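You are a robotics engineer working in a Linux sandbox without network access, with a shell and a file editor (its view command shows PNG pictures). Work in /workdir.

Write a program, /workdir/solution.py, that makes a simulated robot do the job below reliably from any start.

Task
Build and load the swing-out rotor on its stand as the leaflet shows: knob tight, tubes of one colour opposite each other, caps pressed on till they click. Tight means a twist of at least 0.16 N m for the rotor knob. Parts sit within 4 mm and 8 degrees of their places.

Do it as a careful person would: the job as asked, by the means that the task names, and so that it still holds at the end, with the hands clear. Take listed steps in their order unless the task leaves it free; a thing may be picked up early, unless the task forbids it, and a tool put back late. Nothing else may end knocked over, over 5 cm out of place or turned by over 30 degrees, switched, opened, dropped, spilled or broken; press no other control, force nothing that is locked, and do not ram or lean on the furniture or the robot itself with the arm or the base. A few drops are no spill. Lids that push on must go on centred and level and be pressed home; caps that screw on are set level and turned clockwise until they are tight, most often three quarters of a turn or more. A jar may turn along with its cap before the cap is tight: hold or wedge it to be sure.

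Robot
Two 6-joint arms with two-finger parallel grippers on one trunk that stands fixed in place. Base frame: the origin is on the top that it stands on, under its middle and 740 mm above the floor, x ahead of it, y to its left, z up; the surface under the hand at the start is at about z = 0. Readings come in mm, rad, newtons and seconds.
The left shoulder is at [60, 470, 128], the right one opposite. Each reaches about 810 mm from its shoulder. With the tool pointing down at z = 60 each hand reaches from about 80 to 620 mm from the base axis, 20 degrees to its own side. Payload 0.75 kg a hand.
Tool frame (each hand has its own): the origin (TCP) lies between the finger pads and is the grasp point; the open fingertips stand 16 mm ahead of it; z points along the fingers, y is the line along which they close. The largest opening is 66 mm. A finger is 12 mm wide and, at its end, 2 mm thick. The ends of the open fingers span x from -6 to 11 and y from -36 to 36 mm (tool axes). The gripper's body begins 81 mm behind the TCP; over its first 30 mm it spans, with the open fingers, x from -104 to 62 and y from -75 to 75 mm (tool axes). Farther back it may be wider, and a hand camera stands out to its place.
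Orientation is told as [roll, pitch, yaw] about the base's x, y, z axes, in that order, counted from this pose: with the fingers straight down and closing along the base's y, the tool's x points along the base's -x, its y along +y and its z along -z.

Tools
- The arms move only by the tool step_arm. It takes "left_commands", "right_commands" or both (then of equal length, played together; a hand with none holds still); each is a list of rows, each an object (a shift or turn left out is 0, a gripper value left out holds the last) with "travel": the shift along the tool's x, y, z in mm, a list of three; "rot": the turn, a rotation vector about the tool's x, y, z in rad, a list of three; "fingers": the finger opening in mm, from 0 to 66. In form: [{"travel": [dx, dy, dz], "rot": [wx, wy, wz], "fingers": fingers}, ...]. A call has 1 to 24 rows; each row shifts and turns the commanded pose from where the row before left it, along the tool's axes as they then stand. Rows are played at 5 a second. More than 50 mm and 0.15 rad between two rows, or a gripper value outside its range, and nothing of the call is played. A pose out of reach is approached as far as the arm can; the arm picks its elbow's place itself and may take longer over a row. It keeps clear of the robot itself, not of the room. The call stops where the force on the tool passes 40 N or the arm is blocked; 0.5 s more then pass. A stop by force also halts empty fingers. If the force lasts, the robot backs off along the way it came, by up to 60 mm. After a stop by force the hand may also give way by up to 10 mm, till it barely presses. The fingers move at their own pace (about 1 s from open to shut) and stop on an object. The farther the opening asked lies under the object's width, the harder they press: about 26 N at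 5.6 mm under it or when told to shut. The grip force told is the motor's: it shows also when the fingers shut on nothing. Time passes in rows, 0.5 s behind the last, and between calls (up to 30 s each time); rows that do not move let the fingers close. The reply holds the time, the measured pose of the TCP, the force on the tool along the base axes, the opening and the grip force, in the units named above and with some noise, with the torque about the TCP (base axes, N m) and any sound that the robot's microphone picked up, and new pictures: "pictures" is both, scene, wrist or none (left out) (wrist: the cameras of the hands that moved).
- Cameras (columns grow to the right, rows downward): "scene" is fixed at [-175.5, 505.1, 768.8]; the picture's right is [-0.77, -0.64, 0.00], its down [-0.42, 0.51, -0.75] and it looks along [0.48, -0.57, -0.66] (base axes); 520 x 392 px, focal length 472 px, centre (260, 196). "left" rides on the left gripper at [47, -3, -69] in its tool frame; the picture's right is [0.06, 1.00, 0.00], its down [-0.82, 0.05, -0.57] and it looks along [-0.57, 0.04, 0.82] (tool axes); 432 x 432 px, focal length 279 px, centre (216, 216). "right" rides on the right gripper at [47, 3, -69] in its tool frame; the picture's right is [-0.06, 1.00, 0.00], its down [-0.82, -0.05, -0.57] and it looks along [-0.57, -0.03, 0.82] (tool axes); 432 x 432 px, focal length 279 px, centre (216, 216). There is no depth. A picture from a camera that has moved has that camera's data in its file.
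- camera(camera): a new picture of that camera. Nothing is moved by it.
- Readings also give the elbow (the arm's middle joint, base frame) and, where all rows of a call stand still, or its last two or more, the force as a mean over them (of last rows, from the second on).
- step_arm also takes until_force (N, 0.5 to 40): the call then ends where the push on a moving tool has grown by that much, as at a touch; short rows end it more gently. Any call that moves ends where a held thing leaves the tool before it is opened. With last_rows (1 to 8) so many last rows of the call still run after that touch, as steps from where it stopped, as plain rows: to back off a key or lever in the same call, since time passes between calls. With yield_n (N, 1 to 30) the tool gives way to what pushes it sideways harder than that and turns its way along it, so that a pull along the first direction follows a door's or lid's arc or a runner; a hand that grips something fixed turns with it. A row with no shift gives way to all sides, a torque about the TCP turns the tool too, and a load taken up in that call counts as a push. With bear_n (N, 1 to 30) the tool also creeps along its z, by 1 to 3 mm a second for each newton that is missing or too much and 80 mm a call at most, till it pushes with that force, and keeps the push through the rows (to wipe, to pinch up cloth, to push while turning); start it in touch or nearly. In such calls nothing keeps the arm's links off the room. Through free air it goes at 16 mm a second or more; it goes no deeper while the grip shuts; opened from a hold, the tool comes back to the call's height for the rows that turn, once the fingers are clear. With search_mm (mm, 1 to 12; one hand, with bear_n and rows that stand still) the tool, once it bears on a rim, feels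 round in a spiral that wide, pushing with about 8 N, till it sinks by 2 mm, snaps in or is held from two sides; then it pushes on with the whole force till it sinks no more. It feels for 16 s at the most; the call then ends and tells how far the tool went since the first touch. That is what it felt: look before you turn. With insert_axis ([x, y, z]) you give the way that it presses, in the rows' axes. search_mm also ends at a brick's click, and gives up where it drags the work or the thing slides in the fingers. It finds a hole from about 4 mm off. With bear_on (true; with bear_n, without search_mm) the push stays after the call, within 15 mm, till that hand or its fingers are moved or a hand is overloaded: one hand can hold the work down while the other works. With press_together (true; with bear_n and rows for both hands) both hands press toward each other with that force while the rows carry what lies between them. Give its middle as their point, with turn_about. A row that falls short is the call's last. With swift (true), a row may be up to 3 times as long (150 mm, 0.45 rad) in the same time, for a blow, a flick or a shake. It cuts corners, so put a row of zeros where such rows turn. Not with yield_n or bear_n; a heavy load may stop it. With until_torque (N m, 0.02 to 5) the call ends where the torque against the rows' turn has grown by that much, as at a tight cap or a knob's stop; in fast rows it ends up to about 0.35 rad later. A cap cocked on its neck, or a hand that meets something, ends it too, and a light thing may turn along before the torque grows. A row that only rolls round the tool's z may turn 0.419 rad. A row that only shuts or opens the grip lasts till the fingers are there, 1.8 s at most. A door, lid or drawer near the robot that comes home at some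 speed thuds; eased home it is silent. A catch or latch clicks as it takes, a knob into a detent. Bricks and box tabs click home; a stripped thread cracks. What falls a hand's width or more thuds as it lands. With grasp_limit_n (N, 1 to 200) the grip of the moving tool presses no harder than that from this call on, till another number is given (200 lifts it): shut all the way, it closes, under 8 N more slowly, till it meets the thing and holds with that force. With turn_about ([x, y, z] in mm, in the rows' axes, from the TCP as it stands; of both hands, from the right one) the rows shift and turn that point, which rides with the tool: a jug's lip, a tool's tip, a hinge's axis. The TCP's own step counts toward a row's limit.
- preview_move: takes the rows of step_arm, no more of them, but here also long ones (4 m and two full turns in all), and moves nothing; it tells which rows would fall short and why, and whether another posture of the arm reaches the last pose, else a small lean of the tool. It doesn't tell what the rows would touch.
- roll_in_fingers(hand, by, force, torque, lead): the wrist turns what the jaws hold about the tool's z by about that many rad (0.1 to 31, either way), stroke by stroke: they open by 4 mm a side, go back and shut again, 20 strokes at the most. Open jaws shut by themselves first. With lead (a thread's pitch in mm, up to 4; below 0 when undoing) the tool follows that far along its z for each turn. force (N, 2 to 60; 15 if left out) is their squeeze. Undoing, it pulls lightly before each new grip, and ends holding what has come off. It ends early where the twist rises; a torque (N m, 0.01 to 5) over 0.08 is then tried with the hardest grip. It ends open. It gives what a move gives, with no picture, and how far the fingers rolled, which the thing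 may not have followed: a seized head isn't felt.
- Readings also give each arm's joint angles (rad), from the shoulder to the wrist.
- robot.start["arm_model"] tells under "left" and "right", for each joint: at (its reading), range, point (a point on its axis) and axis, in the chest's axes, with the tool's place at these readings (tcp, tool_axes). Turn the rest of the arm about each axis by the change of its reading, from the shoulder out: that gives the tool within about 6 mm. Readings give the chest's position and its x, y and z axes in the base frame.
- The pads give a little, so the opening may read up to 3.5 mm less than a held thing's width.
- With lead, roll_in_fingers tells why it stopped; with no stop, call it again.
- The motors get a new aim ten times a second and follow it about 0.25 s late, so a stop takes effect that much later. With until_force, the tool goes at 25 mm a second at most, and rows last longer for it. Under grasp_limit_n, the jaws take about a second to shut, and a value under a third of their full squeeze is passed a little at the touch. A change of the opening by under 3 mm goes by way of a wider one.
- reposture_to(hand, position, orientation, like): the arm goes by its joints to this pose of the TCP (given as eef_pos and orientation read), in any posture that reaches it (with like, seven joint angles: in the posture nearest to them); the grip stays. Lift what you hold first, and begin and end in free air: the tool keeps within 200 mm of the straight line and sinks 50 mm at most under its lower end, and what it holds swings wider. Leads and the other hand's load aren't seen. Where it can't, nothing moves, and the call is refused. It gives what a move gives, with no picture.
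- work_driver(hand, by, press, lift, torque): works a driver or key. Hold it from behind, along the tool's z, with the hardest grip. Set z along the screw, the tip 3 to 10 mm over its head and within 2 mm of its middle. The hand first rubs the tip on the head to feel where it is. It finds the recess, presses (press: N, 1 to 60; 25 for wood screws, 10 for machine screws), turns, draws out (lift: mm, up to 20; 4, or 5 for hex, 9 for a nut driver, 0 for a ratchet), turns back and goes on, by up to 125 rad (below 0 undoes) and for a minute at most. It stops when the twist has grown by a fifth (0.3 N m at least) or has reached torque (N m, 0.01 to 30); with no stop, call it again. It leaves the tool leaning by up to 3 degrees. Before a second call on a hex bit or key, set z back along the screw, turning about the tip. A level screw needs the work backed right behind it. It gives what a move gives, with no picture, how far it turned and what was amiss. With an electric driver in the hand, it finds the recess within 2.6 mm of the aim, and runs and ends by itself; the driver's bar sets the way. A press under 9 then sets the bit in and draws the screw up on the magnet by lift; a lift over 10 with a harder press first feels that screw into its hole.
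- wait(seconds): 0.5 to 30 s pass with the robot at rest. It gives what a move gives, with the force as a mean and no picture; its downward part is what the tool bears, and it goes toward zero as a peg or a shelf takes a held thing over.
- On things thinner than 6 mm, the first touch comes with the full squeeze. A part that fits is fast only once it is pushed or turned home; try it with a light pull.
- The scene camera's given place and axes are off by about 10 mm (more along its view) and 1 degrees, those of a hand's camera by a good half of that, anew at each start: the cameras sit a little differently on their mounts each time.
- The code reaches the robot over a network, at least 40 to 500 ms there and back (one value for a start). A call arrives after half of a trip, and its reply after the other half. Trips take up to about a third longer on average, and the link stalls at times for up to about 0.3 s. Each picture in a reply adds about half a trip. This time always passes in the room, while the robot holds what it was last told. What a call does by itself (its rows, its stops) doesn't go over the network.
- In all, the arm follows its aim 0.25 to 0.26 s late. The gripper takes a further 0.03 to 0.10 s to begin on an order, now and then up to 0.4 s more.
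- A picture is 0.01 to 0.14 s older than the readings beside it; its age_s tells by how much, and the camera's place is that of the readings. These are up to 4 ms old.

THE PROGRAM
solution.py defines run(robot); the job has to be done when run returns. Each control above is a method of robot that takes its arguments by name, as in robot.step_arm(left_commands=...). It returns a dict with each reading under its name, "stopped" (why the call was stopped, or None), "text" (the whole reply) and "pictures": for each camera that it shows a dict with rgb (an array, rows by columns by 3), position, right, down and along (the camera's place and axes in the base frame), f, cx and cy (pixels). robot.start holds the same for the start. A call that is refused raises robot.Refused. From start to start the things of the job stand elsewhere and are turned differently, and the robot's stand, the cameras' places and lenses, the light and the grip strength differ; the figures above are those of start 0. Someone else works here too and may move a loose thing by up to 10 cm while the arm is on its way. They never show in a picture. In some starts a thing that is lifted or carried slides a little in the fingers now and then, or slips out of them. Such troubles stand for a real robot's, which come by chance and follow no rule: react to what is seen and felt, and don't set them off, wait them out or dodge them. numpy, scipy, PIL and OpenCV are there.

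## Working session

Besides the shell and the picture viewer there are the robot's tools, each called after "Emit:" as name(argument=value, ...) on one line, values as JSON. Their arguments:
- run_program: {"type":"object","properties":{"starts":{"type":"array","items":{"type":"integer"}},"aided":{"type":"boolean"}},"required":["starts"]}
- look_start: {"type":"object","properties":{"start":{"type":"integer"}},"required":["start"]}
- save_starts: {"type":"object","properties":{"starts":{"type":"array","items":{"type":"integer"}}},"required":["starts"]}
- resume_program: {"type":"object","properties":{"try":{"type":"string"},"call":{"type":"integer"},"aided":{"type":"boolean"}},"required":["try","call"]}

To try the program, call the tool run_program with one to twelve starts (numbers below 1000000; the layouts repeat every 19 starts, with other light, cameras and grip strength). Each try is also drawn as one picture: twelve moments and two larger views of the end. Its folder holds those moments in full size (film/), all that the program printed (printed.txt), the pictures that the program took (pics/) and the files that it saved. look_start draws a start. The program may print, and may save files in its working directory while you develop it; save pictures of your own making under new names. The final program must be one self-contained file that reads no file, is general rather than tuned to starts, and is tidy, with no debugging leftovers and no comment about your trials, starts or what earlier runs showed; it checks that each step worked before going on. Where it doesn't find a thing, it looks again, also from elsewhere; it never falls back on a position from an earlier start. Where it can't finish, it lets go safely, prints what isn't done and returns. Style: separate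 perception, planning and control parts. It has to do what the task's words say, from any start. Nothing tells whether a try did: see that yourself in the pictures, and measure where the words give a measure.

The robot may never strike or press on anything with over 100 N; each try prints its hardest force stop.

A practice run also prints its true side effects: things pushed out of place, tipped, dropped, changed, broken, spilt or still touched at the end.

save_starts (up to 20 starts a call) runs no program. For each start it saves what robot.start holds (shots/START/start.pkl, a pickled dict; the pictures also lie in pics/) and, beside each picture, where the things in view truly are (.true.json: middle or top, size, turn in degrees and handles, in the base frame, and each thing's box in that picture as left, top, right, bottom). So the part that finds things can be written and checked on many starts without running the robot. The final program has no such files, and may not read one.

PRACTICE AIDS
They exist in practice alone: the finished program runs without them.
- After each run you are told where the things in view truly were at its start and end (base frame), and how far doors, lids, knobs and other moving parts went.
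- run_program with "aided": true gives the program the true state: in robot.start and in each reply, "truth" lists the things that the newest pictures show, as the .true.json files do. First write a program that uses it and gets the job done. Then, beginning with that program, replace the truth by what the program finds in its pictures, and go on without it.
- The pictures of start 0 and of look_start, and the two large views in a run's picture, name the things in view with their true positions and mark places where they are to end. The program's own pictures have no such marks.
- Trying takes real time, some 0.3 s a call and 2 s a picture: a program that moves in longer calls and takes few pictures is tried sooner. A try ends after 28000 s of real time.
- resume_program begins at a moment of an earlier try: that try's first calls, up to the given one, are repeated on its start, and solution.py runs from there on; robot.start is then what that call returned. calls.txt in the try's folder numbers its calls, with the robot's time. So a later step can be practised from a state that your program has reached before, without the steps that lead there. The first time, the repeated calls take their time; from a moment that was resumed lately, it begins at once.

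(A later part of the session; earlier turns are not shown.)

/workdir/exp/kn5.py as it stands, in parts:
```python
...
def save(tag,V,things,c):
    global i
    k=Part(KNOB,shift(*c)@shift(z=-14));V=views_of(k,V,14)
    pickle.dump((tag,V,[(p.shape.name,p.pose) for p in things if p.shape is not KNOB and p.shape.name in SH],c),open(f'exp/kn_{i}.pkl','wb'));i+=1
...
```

Emit:
run_program(starts=[148,149,150,151,152,153,154,155,156,157], aided=false)

```text
start 148: the program ran to its end; ended at 1271 s after 662 calls; force stops 0; side effects: none; picture: runs/032_start148/film.png
truly, at the start (base frame, mm): rotor middle [395.0, 153.0, 19.0], turned 3.0 degrees; brass collar middle [165.0, -53.0, 6.0], turned 89.0 degrees; rotor bucket middle [158.0, -159.0, 45.0], turned -147.0 degrees; tube adapter middle [210.0, -268.0, 50.0], turned -31.0 degrees; red sample tube middle [248.0, 174.0, 65.0], turned -87.0 degrees; rotor bucket middle [374.0, -12.0, 45.0], turned -68.0 degrees; tube adapter middle [204.0, -511.0, 50.0], turned -64.0 degrees; blue sample tube middle [252.0, 90.0, 65.0], turned -87.0 degrees; rotor bucket middle [324.0, -117.0, 45.0], turned -157.0 degrees; tube adapter middle [471.0, -306.0, 50.0], turned -119.0 degrees; red sample tube middle [250.0, 132.0, 65.0], turned -87.0 degrees; rotor bucket middle [300.0, -194.0, 45.0], turned -72.0 degrees; tube adapter middle [342.0, -427.0, 50.0], turned -77.0 degrees; blue sample tube middle [254.0, 48.0, 65.0], turned -87.0 degrees; rotor knob middle [287.0, -280.0, 14.0], turned 113.0 degrees; bucket cap middle [253.0, -422.0, 28.0], turned -32.0 degrees
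truly, at the end (base frame, mm): rotor middle [397.0, -140.0, 95.0], turned -90.0 degrees; brass collar middle [396.0, -140.0, 120.0], turned 73.0 degrees; rotor bucket middle [397.0, -211.0, 65.0], turned 90.0 degrees; tube adapter middle [396.0, -211.0, 74.0], turned -167.0 degrees; red sample tube middle [396.0, -67.0, 90.0], turned -127.0 degrees; rotor bucket middle [469.0, -140.0, 65.0], turned -1.0 degrees; tube adapter middle [397.0, -67.0, 74.0], turned -116.0 degrees; blue sample tube middle [469.0, -140.0, 90.0], turned -128.0 degrees; rotor bucket middle [397.0, -67.0, 65.0], turned 90.0 degrees; tube adapter middle [470.0, -140.0, 74.0], turned -134.0 degrees; red sample tube middle [396.0, -211.0, 90.0], turned -117.0 degrees; rotor bucket middle [324.0, -139.0, 65.0], turned -179.0 degrees; tube adapter middle [324.0, -140.0, 74.0], turned 73.0 degrees; blue sample tube middle [324.0, -140.0, 90.0], turned -118.0 degrees; rotor knob middle [397.0, -140.0, 140.0], turned 159.0 degrees; bucket cap middle [397.0, -67.0, 130.0], turned -112.0 degrees
The rotor is built and loaded.

start 149: the program ran to its end; ended at 1410 s after 736 calls; force stops 0; side effects: none; picture: runs/032_start149/film.png
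truly, at the start (base frame, mm): rotor middle [471.0, 183.0, 19.0], turned 100.0 degrees; brass collar middle [282.0, -229.0, 6.0], turned 127.0 degrees; rotor bucket middle [86.0, -142.0, 45.0], turned 84.0 degrees; tube adapter middle [319.0, -159.0, 50.0], turned 79.0 degrees; red sample tube middle [245.0, 215.0, 65.0], turned -58.0 degrees; rotor bucket middle [217.0, -245.0, 45.0], turned 177.0 degrees; tube adapter middle [254.0, -556.0, 50.0], turned -98.0 degrees; blue sample tube middle [290.0, 144.0, 65.0], turned -58.0 degrees; rotor bucket middle [479.0, 27.0, 45.0], turned 158.0 degrees; tube adapter middle [469.0, -98.0, 50.0], turned -156.0 degrees; red sample tube middle [267.0, 179.0, 65.0], turned -58.0 degrees; rotor bucket middle [265.0, -328.0, 45.0], turned -141.0 degrees; tube adapter middle [543.0, -461.0, 50.0], turned 27.0 degrees; blue sample tube middle [312.0, 108.0, 65.0], turned -58.0 degrees; rotor knob middle [399.0, -42.0, 14.0], turned -34.0 degrees; bucket cap middle [452.0, -547.0, 28.0], turned -135.0 degrees
truly, at the end (base frame, mm): rotor middle [397.0, -140.0, 95.0], turned 90.0 degrees; brass collar middle [397.0, -140.0, 120.0], turned 81.0 degrees; rotor bucket middle [468.0, -140.0, 65.0], turned 180.0 degrees; tube adapter middle [397.0, -69.0, 74.0], turned -88.0 degrees; red sample tube middle [397.0, -68.0, 90.0], turned -163.0 degrees; rotor bucket middle [324.0, -141.0, 65.0], turned 180.0 degrees; tube adapter middle [397.0, -213.0, 74.0], turned 126.0 degrees; blue sample tube middle [325.0, -142.0, 90.0], turned -144.0 degrees; rotor bucket middle [397.0, -69.0, 65.0], turned 90.0 degrees; tube adapter middle [324.0, -141.0, 74.0], turned 147.0 degrees; red sample tube middle [397.0, -214.0, 90.0], turned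 -164.0 degrees; rotor bucket middle [397.0, -212.0, 65.0], turned -91.0 degrees; tube adapter middle [468.0, -140.0, 74.0], turned 60.0 degrees; blue sample tube middle [467.0, -139.0, 90.0], turned -86.0 degrees; rotor knob middle [397.0, -140.0, 140.0], turned 163.0 degrees; bucket cap middle [397.0, -212.0, 130.0], turned 73.0 degrees
The rotor is built and loaded.

start 150: the program ran to its end; ended at 1258 s after 637 calls; force stops 0; side effects: none; picture: runs/032_start150/film.png
truly, at the start (base frame, mm): rotor middle [495.0, 240.0, 19.0], turned 0.0 degrees; brass collar middle [233.0, -27.0, 6.0], turned 132.0 degrees; rotor bucket middle [182.0, -137.0, 45.0], turned 119.0 degrees; tube adapter middle [265.0, -404.0, 50.0], turned 32.0 degrees; red sample tube middle [248.0, 214.0, 65.0], turned -91.0 degrees; rotor bucket middle [329.0, 68.0, 45.0], turned -9.0 degrees; tube adapter middle [568.0, -424.0, 50.0], turned 91.0 degrees; blue sample tube middle [247.0, 130.0, 65.0], turned -91.0 degrees; rotor bucket middle [419.0, -251.0, 45.0], turned 52.0 degrees; tube adapter middle [219.0, -209.0, 50.0], turned -36.0 degrees; red sample tube middle [247.0, 172.0, 65.0], turned -91.0 degrees; rotor bucket middle [492.0, -255.0, 45.0], turned 0.0 degrees; tube adapter middle [596.0, -363.0, 50.0], turned 97.0 degrees; blue sample tube middle [246.0, 88.0, 65.0], turned -91.0 degrees; rotor knob middle [300.0, -95.0, 14.0], turned -170.0 degrees; bucket cap middle [134.0, -270.0, 28.0], turned -39.0 degrees
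truly, at the end (base frame, mm): rotor middle [397.0, -90.0, 95.0], turned -89.0 degrees; brass collar middle [397.0, -90.0, 120.0], turned 114.0 degrees; rotor bucket middle [398.0, -163.0, 65.0], turned 91.0 degrees; tube adapter middle [325.0, -92.0, 74.0], turned -118.0 degrees; red sample tube middle [397.0, -20.0, 90.0], turned -18.0 degrees; rotor bucket middle [396.0, -18.0, 65.0], turned 90.0 degrees; tube adapter middle [396.0, -19.0, 74.0], turned -178.0 degrees; blue sample tube middle [468.0, -89.0, 90.0], turned -122.0 degrees; rotor bucket middle [469.0, -90.0, 65.0], turned -179.0 degrees; tube adapter middle [398.0, -163.0, 74.0], turned -172.0 degrees; red sample tube middle [398.0, -163.0, 90.0], turned 180.0 degrees; rotor bucket middle [325.0, -91.0, 65.0], turned 1.0 degrees; tube adapter middle [468.0, -90.0, 74.0], turned 117.0 degrees; blue sample tube middle [326.0, -91.0, 90.0], turned -122.0 degrees; rotor knob middle [397.0, -90.0, 140.0], turned -61.0 degrees; bucket cap middle [396.0, -18.0, 130.0], turned 61.0 degrees
The rotor is built and loaded.

start 151: the program ran to its end; ended at 1499 s after 795 calls; force stops 0; side effects: none; picture: runs/032_start151/film.png
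truly, at the start (base frame, mm): rotor middle [369.0, 164.0, 19.0], turned -82.0 degrees; brass collar middle [166.0, -176.0, 6.0], turned 76.0 degrees; rotor bucket middle [374.0, -163.0, 45.0], turned 94.0 degrees; tube adapter middle [494.0, -345.0, 50.0], turned -150.0 degrees; red sample tube middle [208.0, 243.0, 65.0], turned -86.0 degrees; rotor bucket middle [103.0, -5.0, 45.0], turned 101.0 degrees; tube adapter middle [110.0, -329.0, 50.0], turned -68.0 degrees; blue sample tube middle [214.0, 160.0, 65.0], turned -86.0 degrees; rotor bucket middle [257.0, -11.0, 45.0], turned 44.0 degrees; tube adapter middle [240.0, -117.0, 50.0], turned -114.0 degrees; red sample tube middle [211.0, 201.0, 65.0], turned -86.0 degrees; rotor bucket middle [317.0, -434.0, 45.0], turned 173.0 degrees; tube adapter middle [175.0, -114.0, 50.0], turned 33.0 degrees; blue sample tube middle [217.0, 118.0, 65.0], turned -86.0 degrees; rotor knob middle [135.0, 163.0, 14.0], turned 54.0 degrees; bucket cap middle [95.0, -149.0, 28.0], turned -172.0 degrees
truly, at the end (base frame, mm): rotor middle [347.0, -90.0, 95.0], turned -180.0 degrees; brass collar middle [347.0, -90.0, 120.0], turned 38.0 degrees; rotor bucket middle [275.0, -90.0, 65.0], turned 1.0 degrees; tube adapter middle [346.0, -18.0, 74.0], turned -164.0 degrees; red sample tube middle [347.0, -17.0, 90.0], turned -161.0 degrees; rotor bucket middle [347.0, -162.0, 65.0], turned 90.0 degrees; tube adapter middle [419.0, -88.0, 74.0], turned 143.0 degrees; blue sample tube middle [276.0, -90.0, 90.0], turned -146.0 degrees; rotor bucket middle [346.0, -18.0, 65.0], turned 90.0 degrees; tube adapter middle [275.0, -90.0, 74.0], turned 108.0 degrees; red sample tube middle [347.0, -162.0, 90.0], turned 180.0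 degrees; rotor bucket middle [419.0, -89.0, 65.0], turned 0.0 degrees; tube adapter middle [346.0, -162.0, 74.0], turned 2.0 degrees; blue sample tube middle [419.0, -87.0, 90.0], turned -99.0 degrees; rotor knob middle [347.0, -90.0, 140.0], turned -59.0 degrees; bucket cap middle [347.0, -162.0, 130.0], turned 23.0 degrees
Trouble: the fingers did not get round the blue tube
The rotor is built and loaded.

start 152: the program ran to its end; ended at 1837 s after 800 calls; force stops 0; side effects: none; picture: runs/032_start152/film.png
truly, at the start (base frame, mm): rotor middle [372.0, 229.0, 19.0], turned 86.0 degrees; brass collar middle [151.0, -215.0, 6.0], turned 15.0 degrees; rotor bucket middle [272.0, -359.0, 45.0], turned 0.0 degrees; tube adapter middle [559.0, -451.0, 50.0], turned 54.0 degrees; red sample tube middle [181.0, 251.0, 65.0], turned -69.0 degrees; rotor bucket middle [163.0, -43.0, 45.0], turned -141.0 degrees; tube adapter middle [380.0, -382.0, 50.0], turned -120.0 degrees; blue sample tube middle [211.0, 173.0, 65.0], turned -69.0 degrees; rotor bucket middle [418.0, -154.0, 45.0], turned -180.0 degrees; tube adapter middle [172.0, -347.0, 50.0], turned 158.0 degrees; red sample tube middle [196.0, 212.0, 65.0], turned -69.0 degrees; rotor bucket middle [332.0, -473.0, 45.0], turned 156.0 degrees; tube adapter middle [345.0, -298.0, 50.0], turned 108.0 degrees; blue sample tube middle [226.0, 133.0, 65.0], turned -69.0 degrees; rotor knob middle [237.0, -104.0, 14.0], turned -175.0 degrees; bucket cap middle [294.0, -175.0, 28.0], turned 21.0 degrees
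truly, at the end (base frame, mm): rotor middle [347.0, -90.0, 95.0], turned 0.0 degrees; brass collar middle [347.0, -90.0, 120.0], turned -142.0 degrees; rotor bucket middle [346.0, -162.0, 65.0], turned -89.0 degrees; tube adapter middle [347.0, -17.0, 74.0], turned 144.0 degrees; red sample tube middle [345.0, -163.0, 90.0], turned -164.0 degrees; rotor bucket middle [348.0, -18.0, 65.0], turned -91.0 degrees; tube adapter middle [274.0, -92.0, 74.0], turned 148.0 degrees; blue sample tube middle [273.0, -92.0, 90.0], turned -155.0 degrees; rotor bucket middle [274.0, -91.0, 65.0], turned 0.0 degrees; tube adapter middle [419.0, -88.0, 74.0], turned -51.0 degrees; red sample tube middle [348.0, -16.0, 90.0], turned -164.0 degrees; rotor bucket middle [419.0, -89.0, 65.0], turned 0.0 degrees; tube adapter middle [346.0, -163.0, 74.0], turned 106.0 degrees; blue sample tube middle [419.0, -87.0, 90.0], turned -110.0 degrees; rotor knob middle [347.0, -90.0, 140.0], turned -72.0 degrees; bucket cap middle [346.0, -162.0, 130.0], turned -25.0 degrees
Trouble: the bucket slipped out of the fingers
The rotor is built and loaded.

start 153: the program ran to its end; ended at 1757 s after 879 calls; force stops 0; side effects: none; picture: runs/032_start153/film.png
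truly, at the start (base frame, mm): rotor middle [352.0, 187.0, 19.0], turned -91.0 degrees; brass collar middle [293.0, -294.0, 6.0], turned -20.0 degrees; rotor bucket middle [327.0, -227.0, 45.0], turned 92.0 degrees; tube adapter middle [314.0, -387.0, 50.0], turned -141.0 degrees; red sample tube middle [137.0, 208.0, 65.0], turned -64.0 degrees; rotor bucket middle [159.0, -66.0, 45.0], turned -64.0 degrees; tube adapter middle [435.0, -71.0, 50.0], turned -81.0 degrees; blue sample tube middle [174.0, 133.0, 65.0], turned -64.0 degrees; rotor bucket middle [242.0, -53.0, 45.0], turned -151.0 degrees; tube adapter middle [378.0, -305.0, 50.0], turned -171.0 degrees; red sample tube middle [156.0, 171.0, 65.0], turned -64.0 degrees; rotor bucket middle [398.0, 26.0, 45.0], turned 143.0 degrees; tube adapter middle [246.0, -179.0, 50.0], turned -95.0 degrees; blue sample tube middle [193.0, 95.0, 65.0], turned -64.0 degrees; rotor knob middle [75.0, -185.0, 14.0], turned 54.0 degrees; bucket cap middle [240.0, -384.0, 28.0], turned -180.0 degrees
truly, at the end (base frame, mm): rotor middle [347.0, -90.0, 95.0], turned 1.0 degrees; brass collar middle [347.0, -90.0, 120.0], turned 84.0 degrees; rotor bucket middle [349.0, -161.0, 65.0], turned 91.0 degrees; tube adapter middle [346.0, -17.0, 74.0], turned 164.0 degrees; red sample tube middle [347.0, -16.0, 90.0], turned -121.0 degrees; rotor bucket middle [346.0, -18.0, 65.0], turned -89.0 degrees; tube adapter middle [419.0, -88.0, 74.0], turned -93.0 degrees; blue sample tube middle [419.0, -89.0, 90.0], turned -91.0 degrees; rotor bucket middle [419.0, -88.0, 65.0], turned 1.0 degrees; tube adapter middle [349.0, -161.0, 74.0], turned 84.0 degrees; red sample tube middle [348.0, -162.0, 90.0], turned -47.0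 degrees; rotor bucket middle [275.0, -92.0, 65.0], turned -178.0 degrees; tube adapter middle [275.0, -91.0, 74.0], turned 33.0 degrees; blue sample tube middle [276.0, -91.0, 90.0], turned -62.0 degrees; rotor knob middle [347.0, -90.0, 140.0], turned -179.0 degrees; bucket cap middle [419.0, -88.0, 130.0], turned 78.0 degrees
Trouble: the bucket slipped out of the fingers
Trouble: the bucket slipped out of the fingers
The rotor is built and loaded.

start 154: the program ran to its end; ended at 2245 s after 977 calls; force stops 0; side effects: none; picture: runs/032_start154/film.png
truly, at the start (base frame, mm): rotor middle [413.0, 145.0, 19.0], turned -89.0 degrees; brass collar middle [288.0, -138.0, 6.0], turned -64.0 degrees; rotor bucket middle [230.0, -35.0, 45.0], turned 60.0 degrees; tube adapter middle [169.0, -313.0, 50.0], turned 90.0 degrees; red sample tube middle [200.0, 236.0, 65.0], turned -74.0 degrees; rotor bucket middle [362.0, -171.0, 45.0], turned 9.0 degrees; tube adapter middle [221.0, -113.0, 50.0], turned 51.0 degrees; blue sample tube middle [224.0, 155.0, 65.0], turned -74.0 degrees; rotor bucket middle [249.0, -220.0, 45.0], turned -113.0 degrees; tube adapter middle [429.0, -14.0, 50.0], turned 117.0 degrees; red sample tube middle [212.0, 195.0, 65.0], turned -74.0 degrees; rotor bucket middle [441.0, -500.0, 45.0], turned -122.0 degrees; tube adapter middle [512.0, -461.0, 50.0], turned -132.0 degrees; blue sample tube middle [235.0, 115.0, 65.0], turned -74.0 degrees; rotor knob middle [471.0, -127.0, 14.0], turned 99.0 degrees; bucket cap middle [428.0, -380.0, 28.0], turned 26.0 degrees
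truly, at the end (base frame, mm): rotor middle [397.0, -90.0, 95.0], turned -179.0 degrees; brass collar middle [397.0, -90.0, 120.0], turned -79.0 degrees; rotor bucket middle [470.0, -89.0, 65.0], turned -179.0 degrees; tube adapter middle [398.0, -17.0, 74.0], turned -56.0 degrees; red sample tube middle [397.0, -17.0, 90.0], turned -86.0 degrees; rotor bucket middle [326.0, -90.0, 65.0], turned -179.0 degrees; tube adapter middle [326.0, -89.0, 74.0], turned 49.0 degrees; blue sample tube middle [326.0, -88.0, 90.0], turned -150.0 degrees; rotor bucket middle [399.0, -161.0, 65.0], turned -90.0 degrees; tube adapter middle [399.0, -161.0, 74.0], turned 87.0 degrees; red sample tube middle [398.0, -161.0, 90.0], turned -58.0 degrees; rotor bucket middle [397.0, -17.0, 65.0], turned -88.0 degrees; tube adapter middle [470.0, -89.0, 74.0], turned -54.0 degrees; blue sample tube middle [470.0, -88.0, 90.0], turned -100.0 degrees; rotor knob middle [397.0, -90.0, 140.0], turned -15.0 degrees; bucket cap middle [399.0, -161.0, 130.0], turned 175.0 degrees
Trouble: the bucket slipped out of the fingers
Trouble: no bucket was found
The rotor is built and loaded.

start 155: the program ran to its end; ended at 1537 s after 788 calls; force stops 0; side effects: none; picture: runs/032_start155/film.png
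truly, at the start (base frame, mm): rotor middle [416.0, 113.0, 19.0], turned 174.0 degrees; brass collar middle [163.0, -44.0, 6.0], turned -115.0 degrees; rotor bucket middle [318.0, -574.0, 45.0], turned -46.0 degrees; tube adapter middle [357.0, -215.0, 50.0], turned 84.0 degrees; red sample tube middle [218.0, 162.0, 65.0], turned -109.0 degrees; rotor bucket middle [105.0, -259.0, 45.0], turned 1.0 degrees; tube adapter middle [486.0, -322.0, 50.0], turned -64.0 degrees; blue sample tube middle [191.0, 83.0, 65.0], turned -109.0 degrees; rotor bucket middle [447.0, -74.0, 45.0], turned 141.0 degrees; tube adapter middle [472.0, -205.0, 50.0], turned 160.0 degrees; red sample tube middle [204.0, 123.0, 65.0], turned -109.0 degrees; rotor bucket middle [258.0, -167.0, 45.0], turned 102.0 degrees; tube adapter middle [399.0, -298.0, 50.0], turned -19.0 degrees; blue sample tube middle [177.0, 43.0, 65.0], turned -109.0 degrees; rotor knob middle [173.0, -177.0, 14.0], turned -54.0 degrees; bucket cap middle [292.0, -386.0, 28.0], turned 136.0 degrees
truly, at the end (base frame, mm): rotor middle [397.0, -140.0, 95.0], turned 90.0 degrees; brass collar middle [397.0, -140.0, 120.0], turned -160.0 degrees; rotor bucket middle [469.0, -139.0, 65.0], turned 179.0 degrees; tube adapter middle [397.0, -211.0, 74.0], turned -158.0 degrees; red sample tube middle [397.0, -212.0, 90.0], turned -77.0 degrees; rotor bucket middle [397.0, -67.0, 65.0], turned 90.0 degrees; tube adapter middle [469.0, -139.0, 74.0], turned -49.0 degrees; blue sample tube middle [469.0, -138.0, 90.0], turned -126.0 degrees; rotor bucket middle [325.0, -140.0, 65.0], turned 0.0 degrees; tube adapter middle [396.0, -67.0, 74.0], turned -73.0 degrees; red sample tube middle [396.0, -67.0, 90.0],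 turned -124.0 degrees; rotor bucket middle [397.0, -212.0, 65.0], turned 91.0 degrees; tube adapter middle [325.0, -139.0, 74.0], turned -123.0 degrees; blue sample tube middle [326.0, -139.0, 90.0], turned -92.0 degrees; rotor knob middle [397.0, -140.0, 140.0], turned -75.0 degrees; bucket cap middle [325.0, -140.0, 130.0], turned -76.0 degrees
Trouble: the knob is not where it was
The rotor is built and loaded.

start 156: the program ran to its end; ended at 1459 s after 696 calls; force stops 0; side effects: none; picture: runs/032_start156/film.png
truly, at the start (base frame, mm): rotor middle [311.0, 126.0, 19.0], turned -111.0 degrees; brass collar middle [111.0, -277.0, 6.0], turned -13.0 degrees; rotor bucket middle [235.0, -376.0, 45.0], turned 79.0 degrees; tube adapter middle [329.0, -499.0, 50.0], turned 144.0 degrees; red sample tube middle [105.0, 129.0, 65.0], turned -88.0 degrees; rotor bucket middle [199.0, -181.0, 19.0], turned 180.0 degrees; tube adapter middle [511.0, -480.0, 50.0], turned 23.0 degrees; blue sample tube middle [108.0, 45.0, 65.0], turned -88.0 degrees; rotor bucket middle [126.0, -183.0, 45.0], turned -83.0 degrees; tube adapter middle [255.0, -446.0, 50.0], turned -97.0 degrees; red sample tube middle [106.0, 87.0, 65.0], turned -88.0 degrees; rotor bucket middle [225.0, -56.0, 45.0], turned 128.0 degrees; tube adapter middle [372.0, -69.0, 50.0], turned 174.0 degrees; blue sample tube middle [109.0, 3.0, 65.0], turned -88.0 degrees; rotor knob middle [104.0, -105.0, 14.0], turned -47.0 degrees; bucket cap middle [251.0, -214.0, 28.0], turned 71.0 degrees
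truly, at the end (base frame, mm): rotor middle [297.0, -140.0, 95.0], turned -180.0 degrees; brass collar middle [297.0, -140.0, 120.0], turned 121.0 degrees; rotor bucket middle [295.0, -69.0, 65.0], turned 90.0 degrees; tube adapter middle [368.0, -139.0, 74.0], turned -46.0 degrees; red sample tube middle [294.0, -69.0, 90.0], turned -132.0 degrees; rotor bucket middle [225.0, -140.0, 65.0], turned -179.0 degrees; tube adapter middle [296.0, -212.0, 74.0], turned -160.0 degrees; blue sample tube middle [368.0, -140.0, 90.0], turned -116.0 degrees; rotor bucket middle [297.0, -213.0, 65.0], turned -90.0 degrees; tube adapter middle [225.0, -141.0, 74.0], turned 89.0 degrees; red sample tube middle [295.0, -213.0, 90.0], turned -132.0 degrees; rotor bucket middle [369.0, -139.0, 65.0], turned 2.0 degrees; tube adapter middle [295.0, -68.0, 74.0], turned -66.0 degrees; blue sample tube middle [225.0, -142.0, 90.0], turned -112.0 degrees; rotor knob middle [297.0, -140.0, 140.0], turned -169.0 degrees; bucket cap middle [297.0, -213.0, 130.0], turned -139.0 degrees
The rotor is built and loaded.

start 157: the program ran to its end; ended at 1571 s after 818 calls; force stops 0; side effects: none; picture: runs/032_start157/film.png
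truly, at the start (base frame, mm): rotor middle [350.0, 176.0, 19.0], turned 83.0 degrees; brass collar middle [132.0, -323.0, 6.0], turned -74.0 degrees; rotor bucket middle [382.0, -253.0, 45.0], turned -30.0 degrees; tube adapter middle [216.0, -54.0, 50.0], turned 23.0 degrees; red sample tube middle [136.0, 146.0, 65.0], turned -59.0 degrees; rotor bucket middle [196.0, -143.0, 45.0], turned 96.0 degrees; tube adapter middle [615.0, -384.0, 50.0], turned 15.0 degrees; blue sample tube middle [179.0, 74.0, 65.0], turned -59.0 degrees; rotor bucket middle [410.0, -349.0, 45.0], turned -85.0 degrees; tube adapter middle [62.0, -274.0, 50.0], turned 126.0 degrees; red sample tube middle [158.0, 110.0, 65.0], turned -59.0 degrees; rotor bucket middle [359.0, 3.0, 45.0], turned 105.0 degrees; tube adapter middle [497.0, -363.0, 50.0], turned 98.0 degrees; blue sample tube middle [201.0, 38.0, 65.0], turned -59.0 degrees; rotor knob middle [334.0, -362.0, 14.0], turned -71.0 degrees; bucket cap middle [204.0, -345.0, 28.0], turned -96.0 degrees
truly, at the end (base frame, mm): rotor middle [347.0, -90.0, 95.0], turned -179.0 degrees; brass collar middle [347.0, -90.0, 120.0], turned 172.0 degrees; rotor bucket middle [346.0, -18.0, 65.0], turned -89.0 degrees; tube adapter middle [276.0, -90.0, 74.0], turned -109.0 degrees; red sample tube middle [347.0, -20.0, 90.0], turned 2.0 degrees; rotor bucket middle [275.0, -90.0, 65.0], turned 2.0 degrees; tube adapter middle [420.0, -88.0, 74.0], turned 53.0 degrees; blue sample tube middle [421.0, -88.0, 90.0], turned -93.0 degrees; rotor bucket middle [419.0, -89.0, 65.0], turned -179.0 degrees; tube adapter middle [346.0, -19.0, 74.0], turned -25.0 degrees; red sample tube middle [347.0, -160.0, 90.0], turned -86.0 degrees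; rotor bucket middle [347.0, -162.0, 65.0], turned -89.0 degrees; tube adapter middle [347.0, -161.0, 74.0], turned -106.0 degrees; blue sample tube middle [276.0, -91.0, 90.0], turned -75.0 degrees; rotor knob middle [347.0, -90.0, 140.0], turned 76.0 degrees; bucket cap middle [419.0, -89.0, 130.0], turned 88.0 degrees
Trouble: the bucket slipped out of the fingers
Trouble: the cap is not where it was
The rotor is built and loaded.
```

```bash
cd /workdir && ls runs/032_start154 runs/032_start154/film && cat runs/032_start154/printed.txt && head -c 1500 runs/032_start154/calls.txt; echo; for s in 148 149 150 151 152 153 154 155 156 157; do echo $s clicks $(grep -ci click runs/032_start$s/calls.txt) thuds $(grep -ci thud runs/032_start$s/calls.txt); done
```

```text
runs/032_start154:
calls.txt
film
film.png
pics
printed.txt
solution.py

runs/032_start154/film:
00_0s.png
01_50s.png
02_98s.png
03_193s.png
04_306s.png
05_469s.png
06_721s.png
07_891s.png
08_1160s.png
09_1486s.png
10_1831s.png
11_2245s.png
Trouble: the bucket slipped out of the fingers
Trouble: no bucket was found
The rotor is built and loaded.
1 0.8 s reposture_to
2 3.2 s step_arm
3 4.0 s reposture_to
4 5.8 s step_arm
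5 6.6 s step_arm
6 7.4 s step_arm
7 8.8 s step_arm
8 9.6 s step_arm
9 12.4 s step_arm
10 13.2 s step_arm
11 16.0 s step_arm
12 16.8 s step_arm
13 18.5 s step_arm
14 19.3 s step_arm
15 22.0 s step_arm
16 22.8 s step_arm
17 25.4 s step_arm
18 26.2 s step_arm
19 30.8 s step_arm
20 31.5 s step_arm
21 34.2 s step_arm
22 35.0 s step_arm
23 37.3 s step_arm
24 38.1 s step_arm
25 40.8 s step_arm
26 41.5 s step_arm
27 43.6 s step_arm
28 44.4 s step_arm
29 47.1 s step_arm
30 47.9 s step_arm
31 50.1 s step_arm
32 50.9 s step_arm
33 55.8 s step_arm
34 56.5 s step_arm
35 59.6 s step_arm
36 60.4 s step_arm
37 62.7 s step_arm
38 64.0 s step_arm
39 64.8 s step_arm
40 67.5 s step_arm
41 68.3 s step_arm
42 70.9 s step_arm
43 71.7 s step_arm
44 73.9 s step_arm
45 74.7 s step_arm
46 80.1 s step_arm
47 80.9 s step_arm
48 83.6 s step_arm
49 84.4 s step_arm
50 87.4 s step_arm
51 88.2 s step_arm
52 90.2 s step_arm
53 91.0 s step_arm
54 92.8 s step_arm
55 93.6 s step_arm
56 97.7 s step_arm
57 98.4 s step_arm
58 100.9 s step_arm
59 101.7 s step_arm
60 103.9 s step_arm
61 104.7 s step_arm
62 107.4 s step_arm
63 108.2 s step_arm
64 110.9 s step_arm
65 111.7 s step_arm
66 113.4 s step_arm
67 114.2 s step_arm
68 115.9 s step_arm
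69 116.7 s step_arm
70 120.3 s step_arm
71 121.1 s step_arm
72 123.3 s step_arm
73 124.1 s step_arm
74 128.6 s step_arm
75 129.3 s step_arm
76 135.0 s step_arm
77 135.8 s step_arm
78 136.6 s step_arm
79 139
148 clicks 0 thuds 0
149 clicks 0 thuds 0
150 clicks 0 thuds 0
151 clicks 0 thuds 0
152 clicks 0 thuds 0
153 clicks 0 thuds 0
154 clicks 0 thuds 0
155 clicks 0 thuds 0
156 clicks 0 thuds 0
157 clicks 0 thuds 0
```

View /workdir/runs/032_start154/film.png

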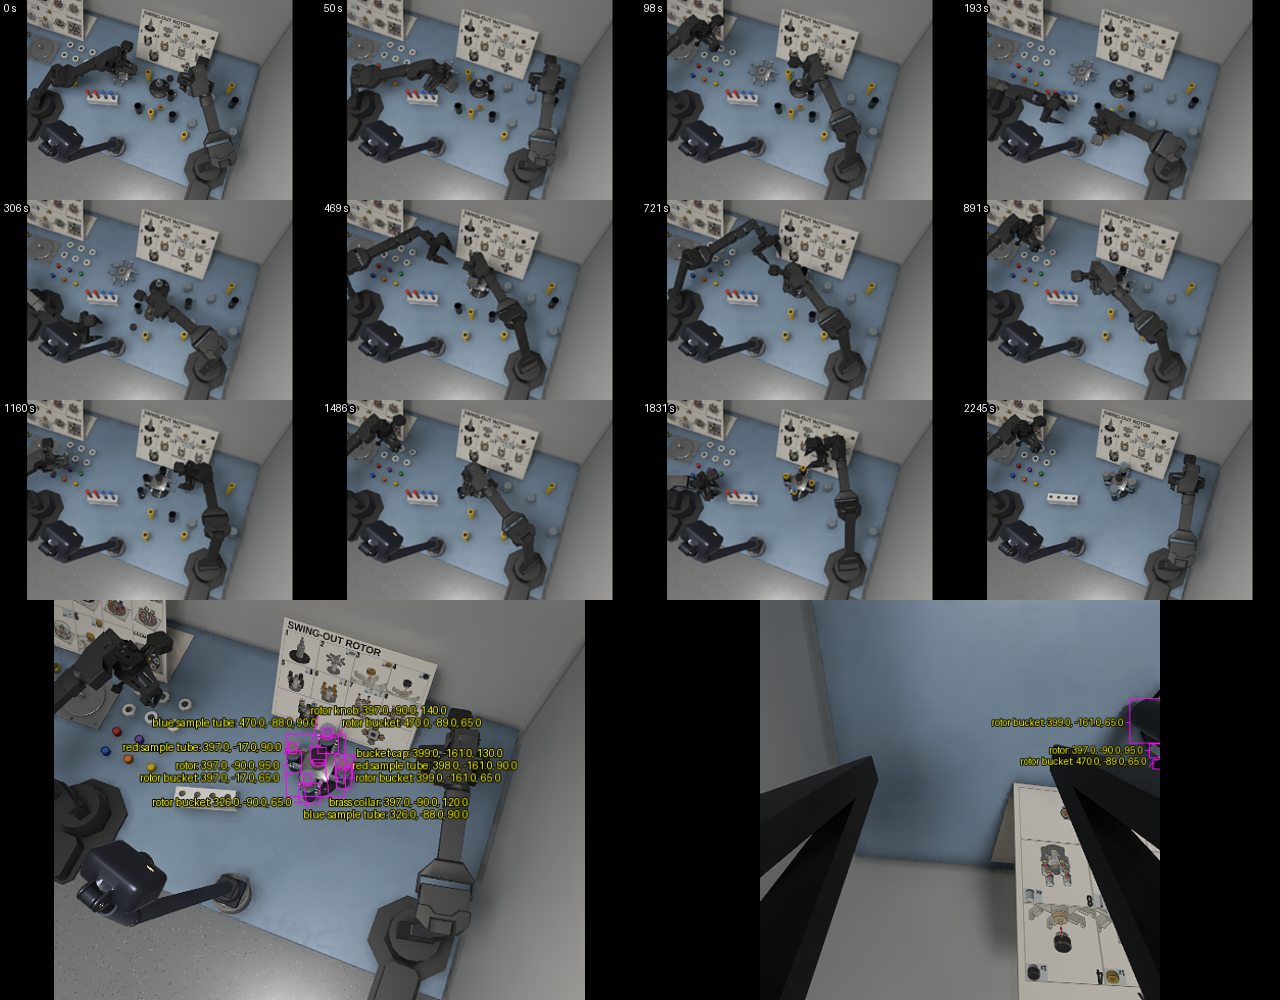

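```bash
cd /workdir && cat > /tmp/ends.py <<'E'
import sys,glob,json,numpy as np
from PIL import Image, ImageDraw
runs=sorted(glob.glob('runs/'+sys.argv[1]))
tiles=[]
for r in runs:
    pics=sorted(glob.glob(r+'/pics/*_right.png')+glob.glob(r+'/pics/*_left.png'), key=lambda p:(int(p.split('/')[-1].split('_')[0]),p))
    row=[]
    for p in pics[-4:]:
        im=Image.open(p).convert('RGB').resize((300,300)); ImageDraw.Draw(im).text((3,3),r[-3:]+' '+p.split('/')[-1],fill=(255,255,0)); row.append(im)
    tiles.append(row[:1]+row[2:3])
flat=[t for r in tiles for t in r]
W=6
M=Image.new('RGB',(300*W,300*((len(flat)+W-1)//W)))
for i,t in enumerate(flat): M.paste(t,(300*(i%W),300*(i//W)))
M.save('v/m.jpg',quality=88)
E
python3 /tmp/ends.py '032_*'; grep -n "def screw_down" -A48 solution.py
```

```text
2623:    def screw_down(self, arm):
2624-        """Turns the gripped knob clockwise, stroke by stroke; tells whether it became tight."""
2625-        friction = 0.12
2626-        for _ in range(10):
2627-            if arm.roll(WRIST_STROKE - arm.joints[5], 0.15, until_torque=0.2):
2628-                friction = np.clip(arm.twist, 0.08, friction + 0.04)
2629-            elif self.tighten(arm, friction):
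2630-                return True
2631-            knob, arm.load = arm.load, None
2632-            arm.grip(52)
2633-            arm.roll(-WRIST_STROKE - arm.joints[5])
2634-            arm.load, arm.hold = knob, inverse(arm.tool) @ knob.pose
2635-            arm.grip(0)
2636-        return False
2637-
2638-    def press_home(self, arm):
2639-        """Presses the gripped cap harder and harder; tells whether it clicked."""
2640-        for force in (12, 17, 22):
2641-            if not self.heard_click:
2642-                arm.bear_down(force)
2643-        arm.bear_down(0)
2644-        return self.heard_click
2645-
2646-    def centre_bucket(self, arm):
2647-        """Eases a bucket and the rotor, by the gripped cap, into the middle of their play."""
2648-        stand, skew = self.scene.stand.pose, self.scene.skew(arm.load)
2649-        if abs(skew) > DEG:
2650-            self.carry_to(arm, stand @ turn("z", -skew) @ inverse(stand) @ arm.load.pose, 2, free=False)
2651-
2652-    def finish_mounting(self, way):
2653-        """Fastens the gripped part if it needs that, lets go, and sees whether it sits right."""
2654-        arm, part = way.arm, way.part
2655-        part.seat = way.place.seat
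2656-        try:
2657-            if part.shape is KNOB:
2658-                part.fastened = self.screw_down(arm)
2659-            if part.shape is CAP and (part.fastened or self.press_home(arm)):
2660-                self.centre_bucket(arm)
2661-        finally:
2662-            self.let_go(arm)
2663-            part.pose = way.goal
2664-            part.fastened |= part.shape is CAP and self.heard_click
2665-
2666-        def seen_in_place(views):
2667-            return self.scene.settle_on(part, way.place, views, 0.45) and sits_right(part.pose, way.place)
2668-
2669-        top = apply(way.goal, [[0, 0, part.shape.height]])
2670-        seen = seen_in_place(self.look_with_both()) or seen_in_place(self.look_at(top, 3, 200, 45 * DEG, [part]))
2671-        part.fastened &= part.seat is not None and part.foot[2] - way.goal[2, 3] < 2.5
```

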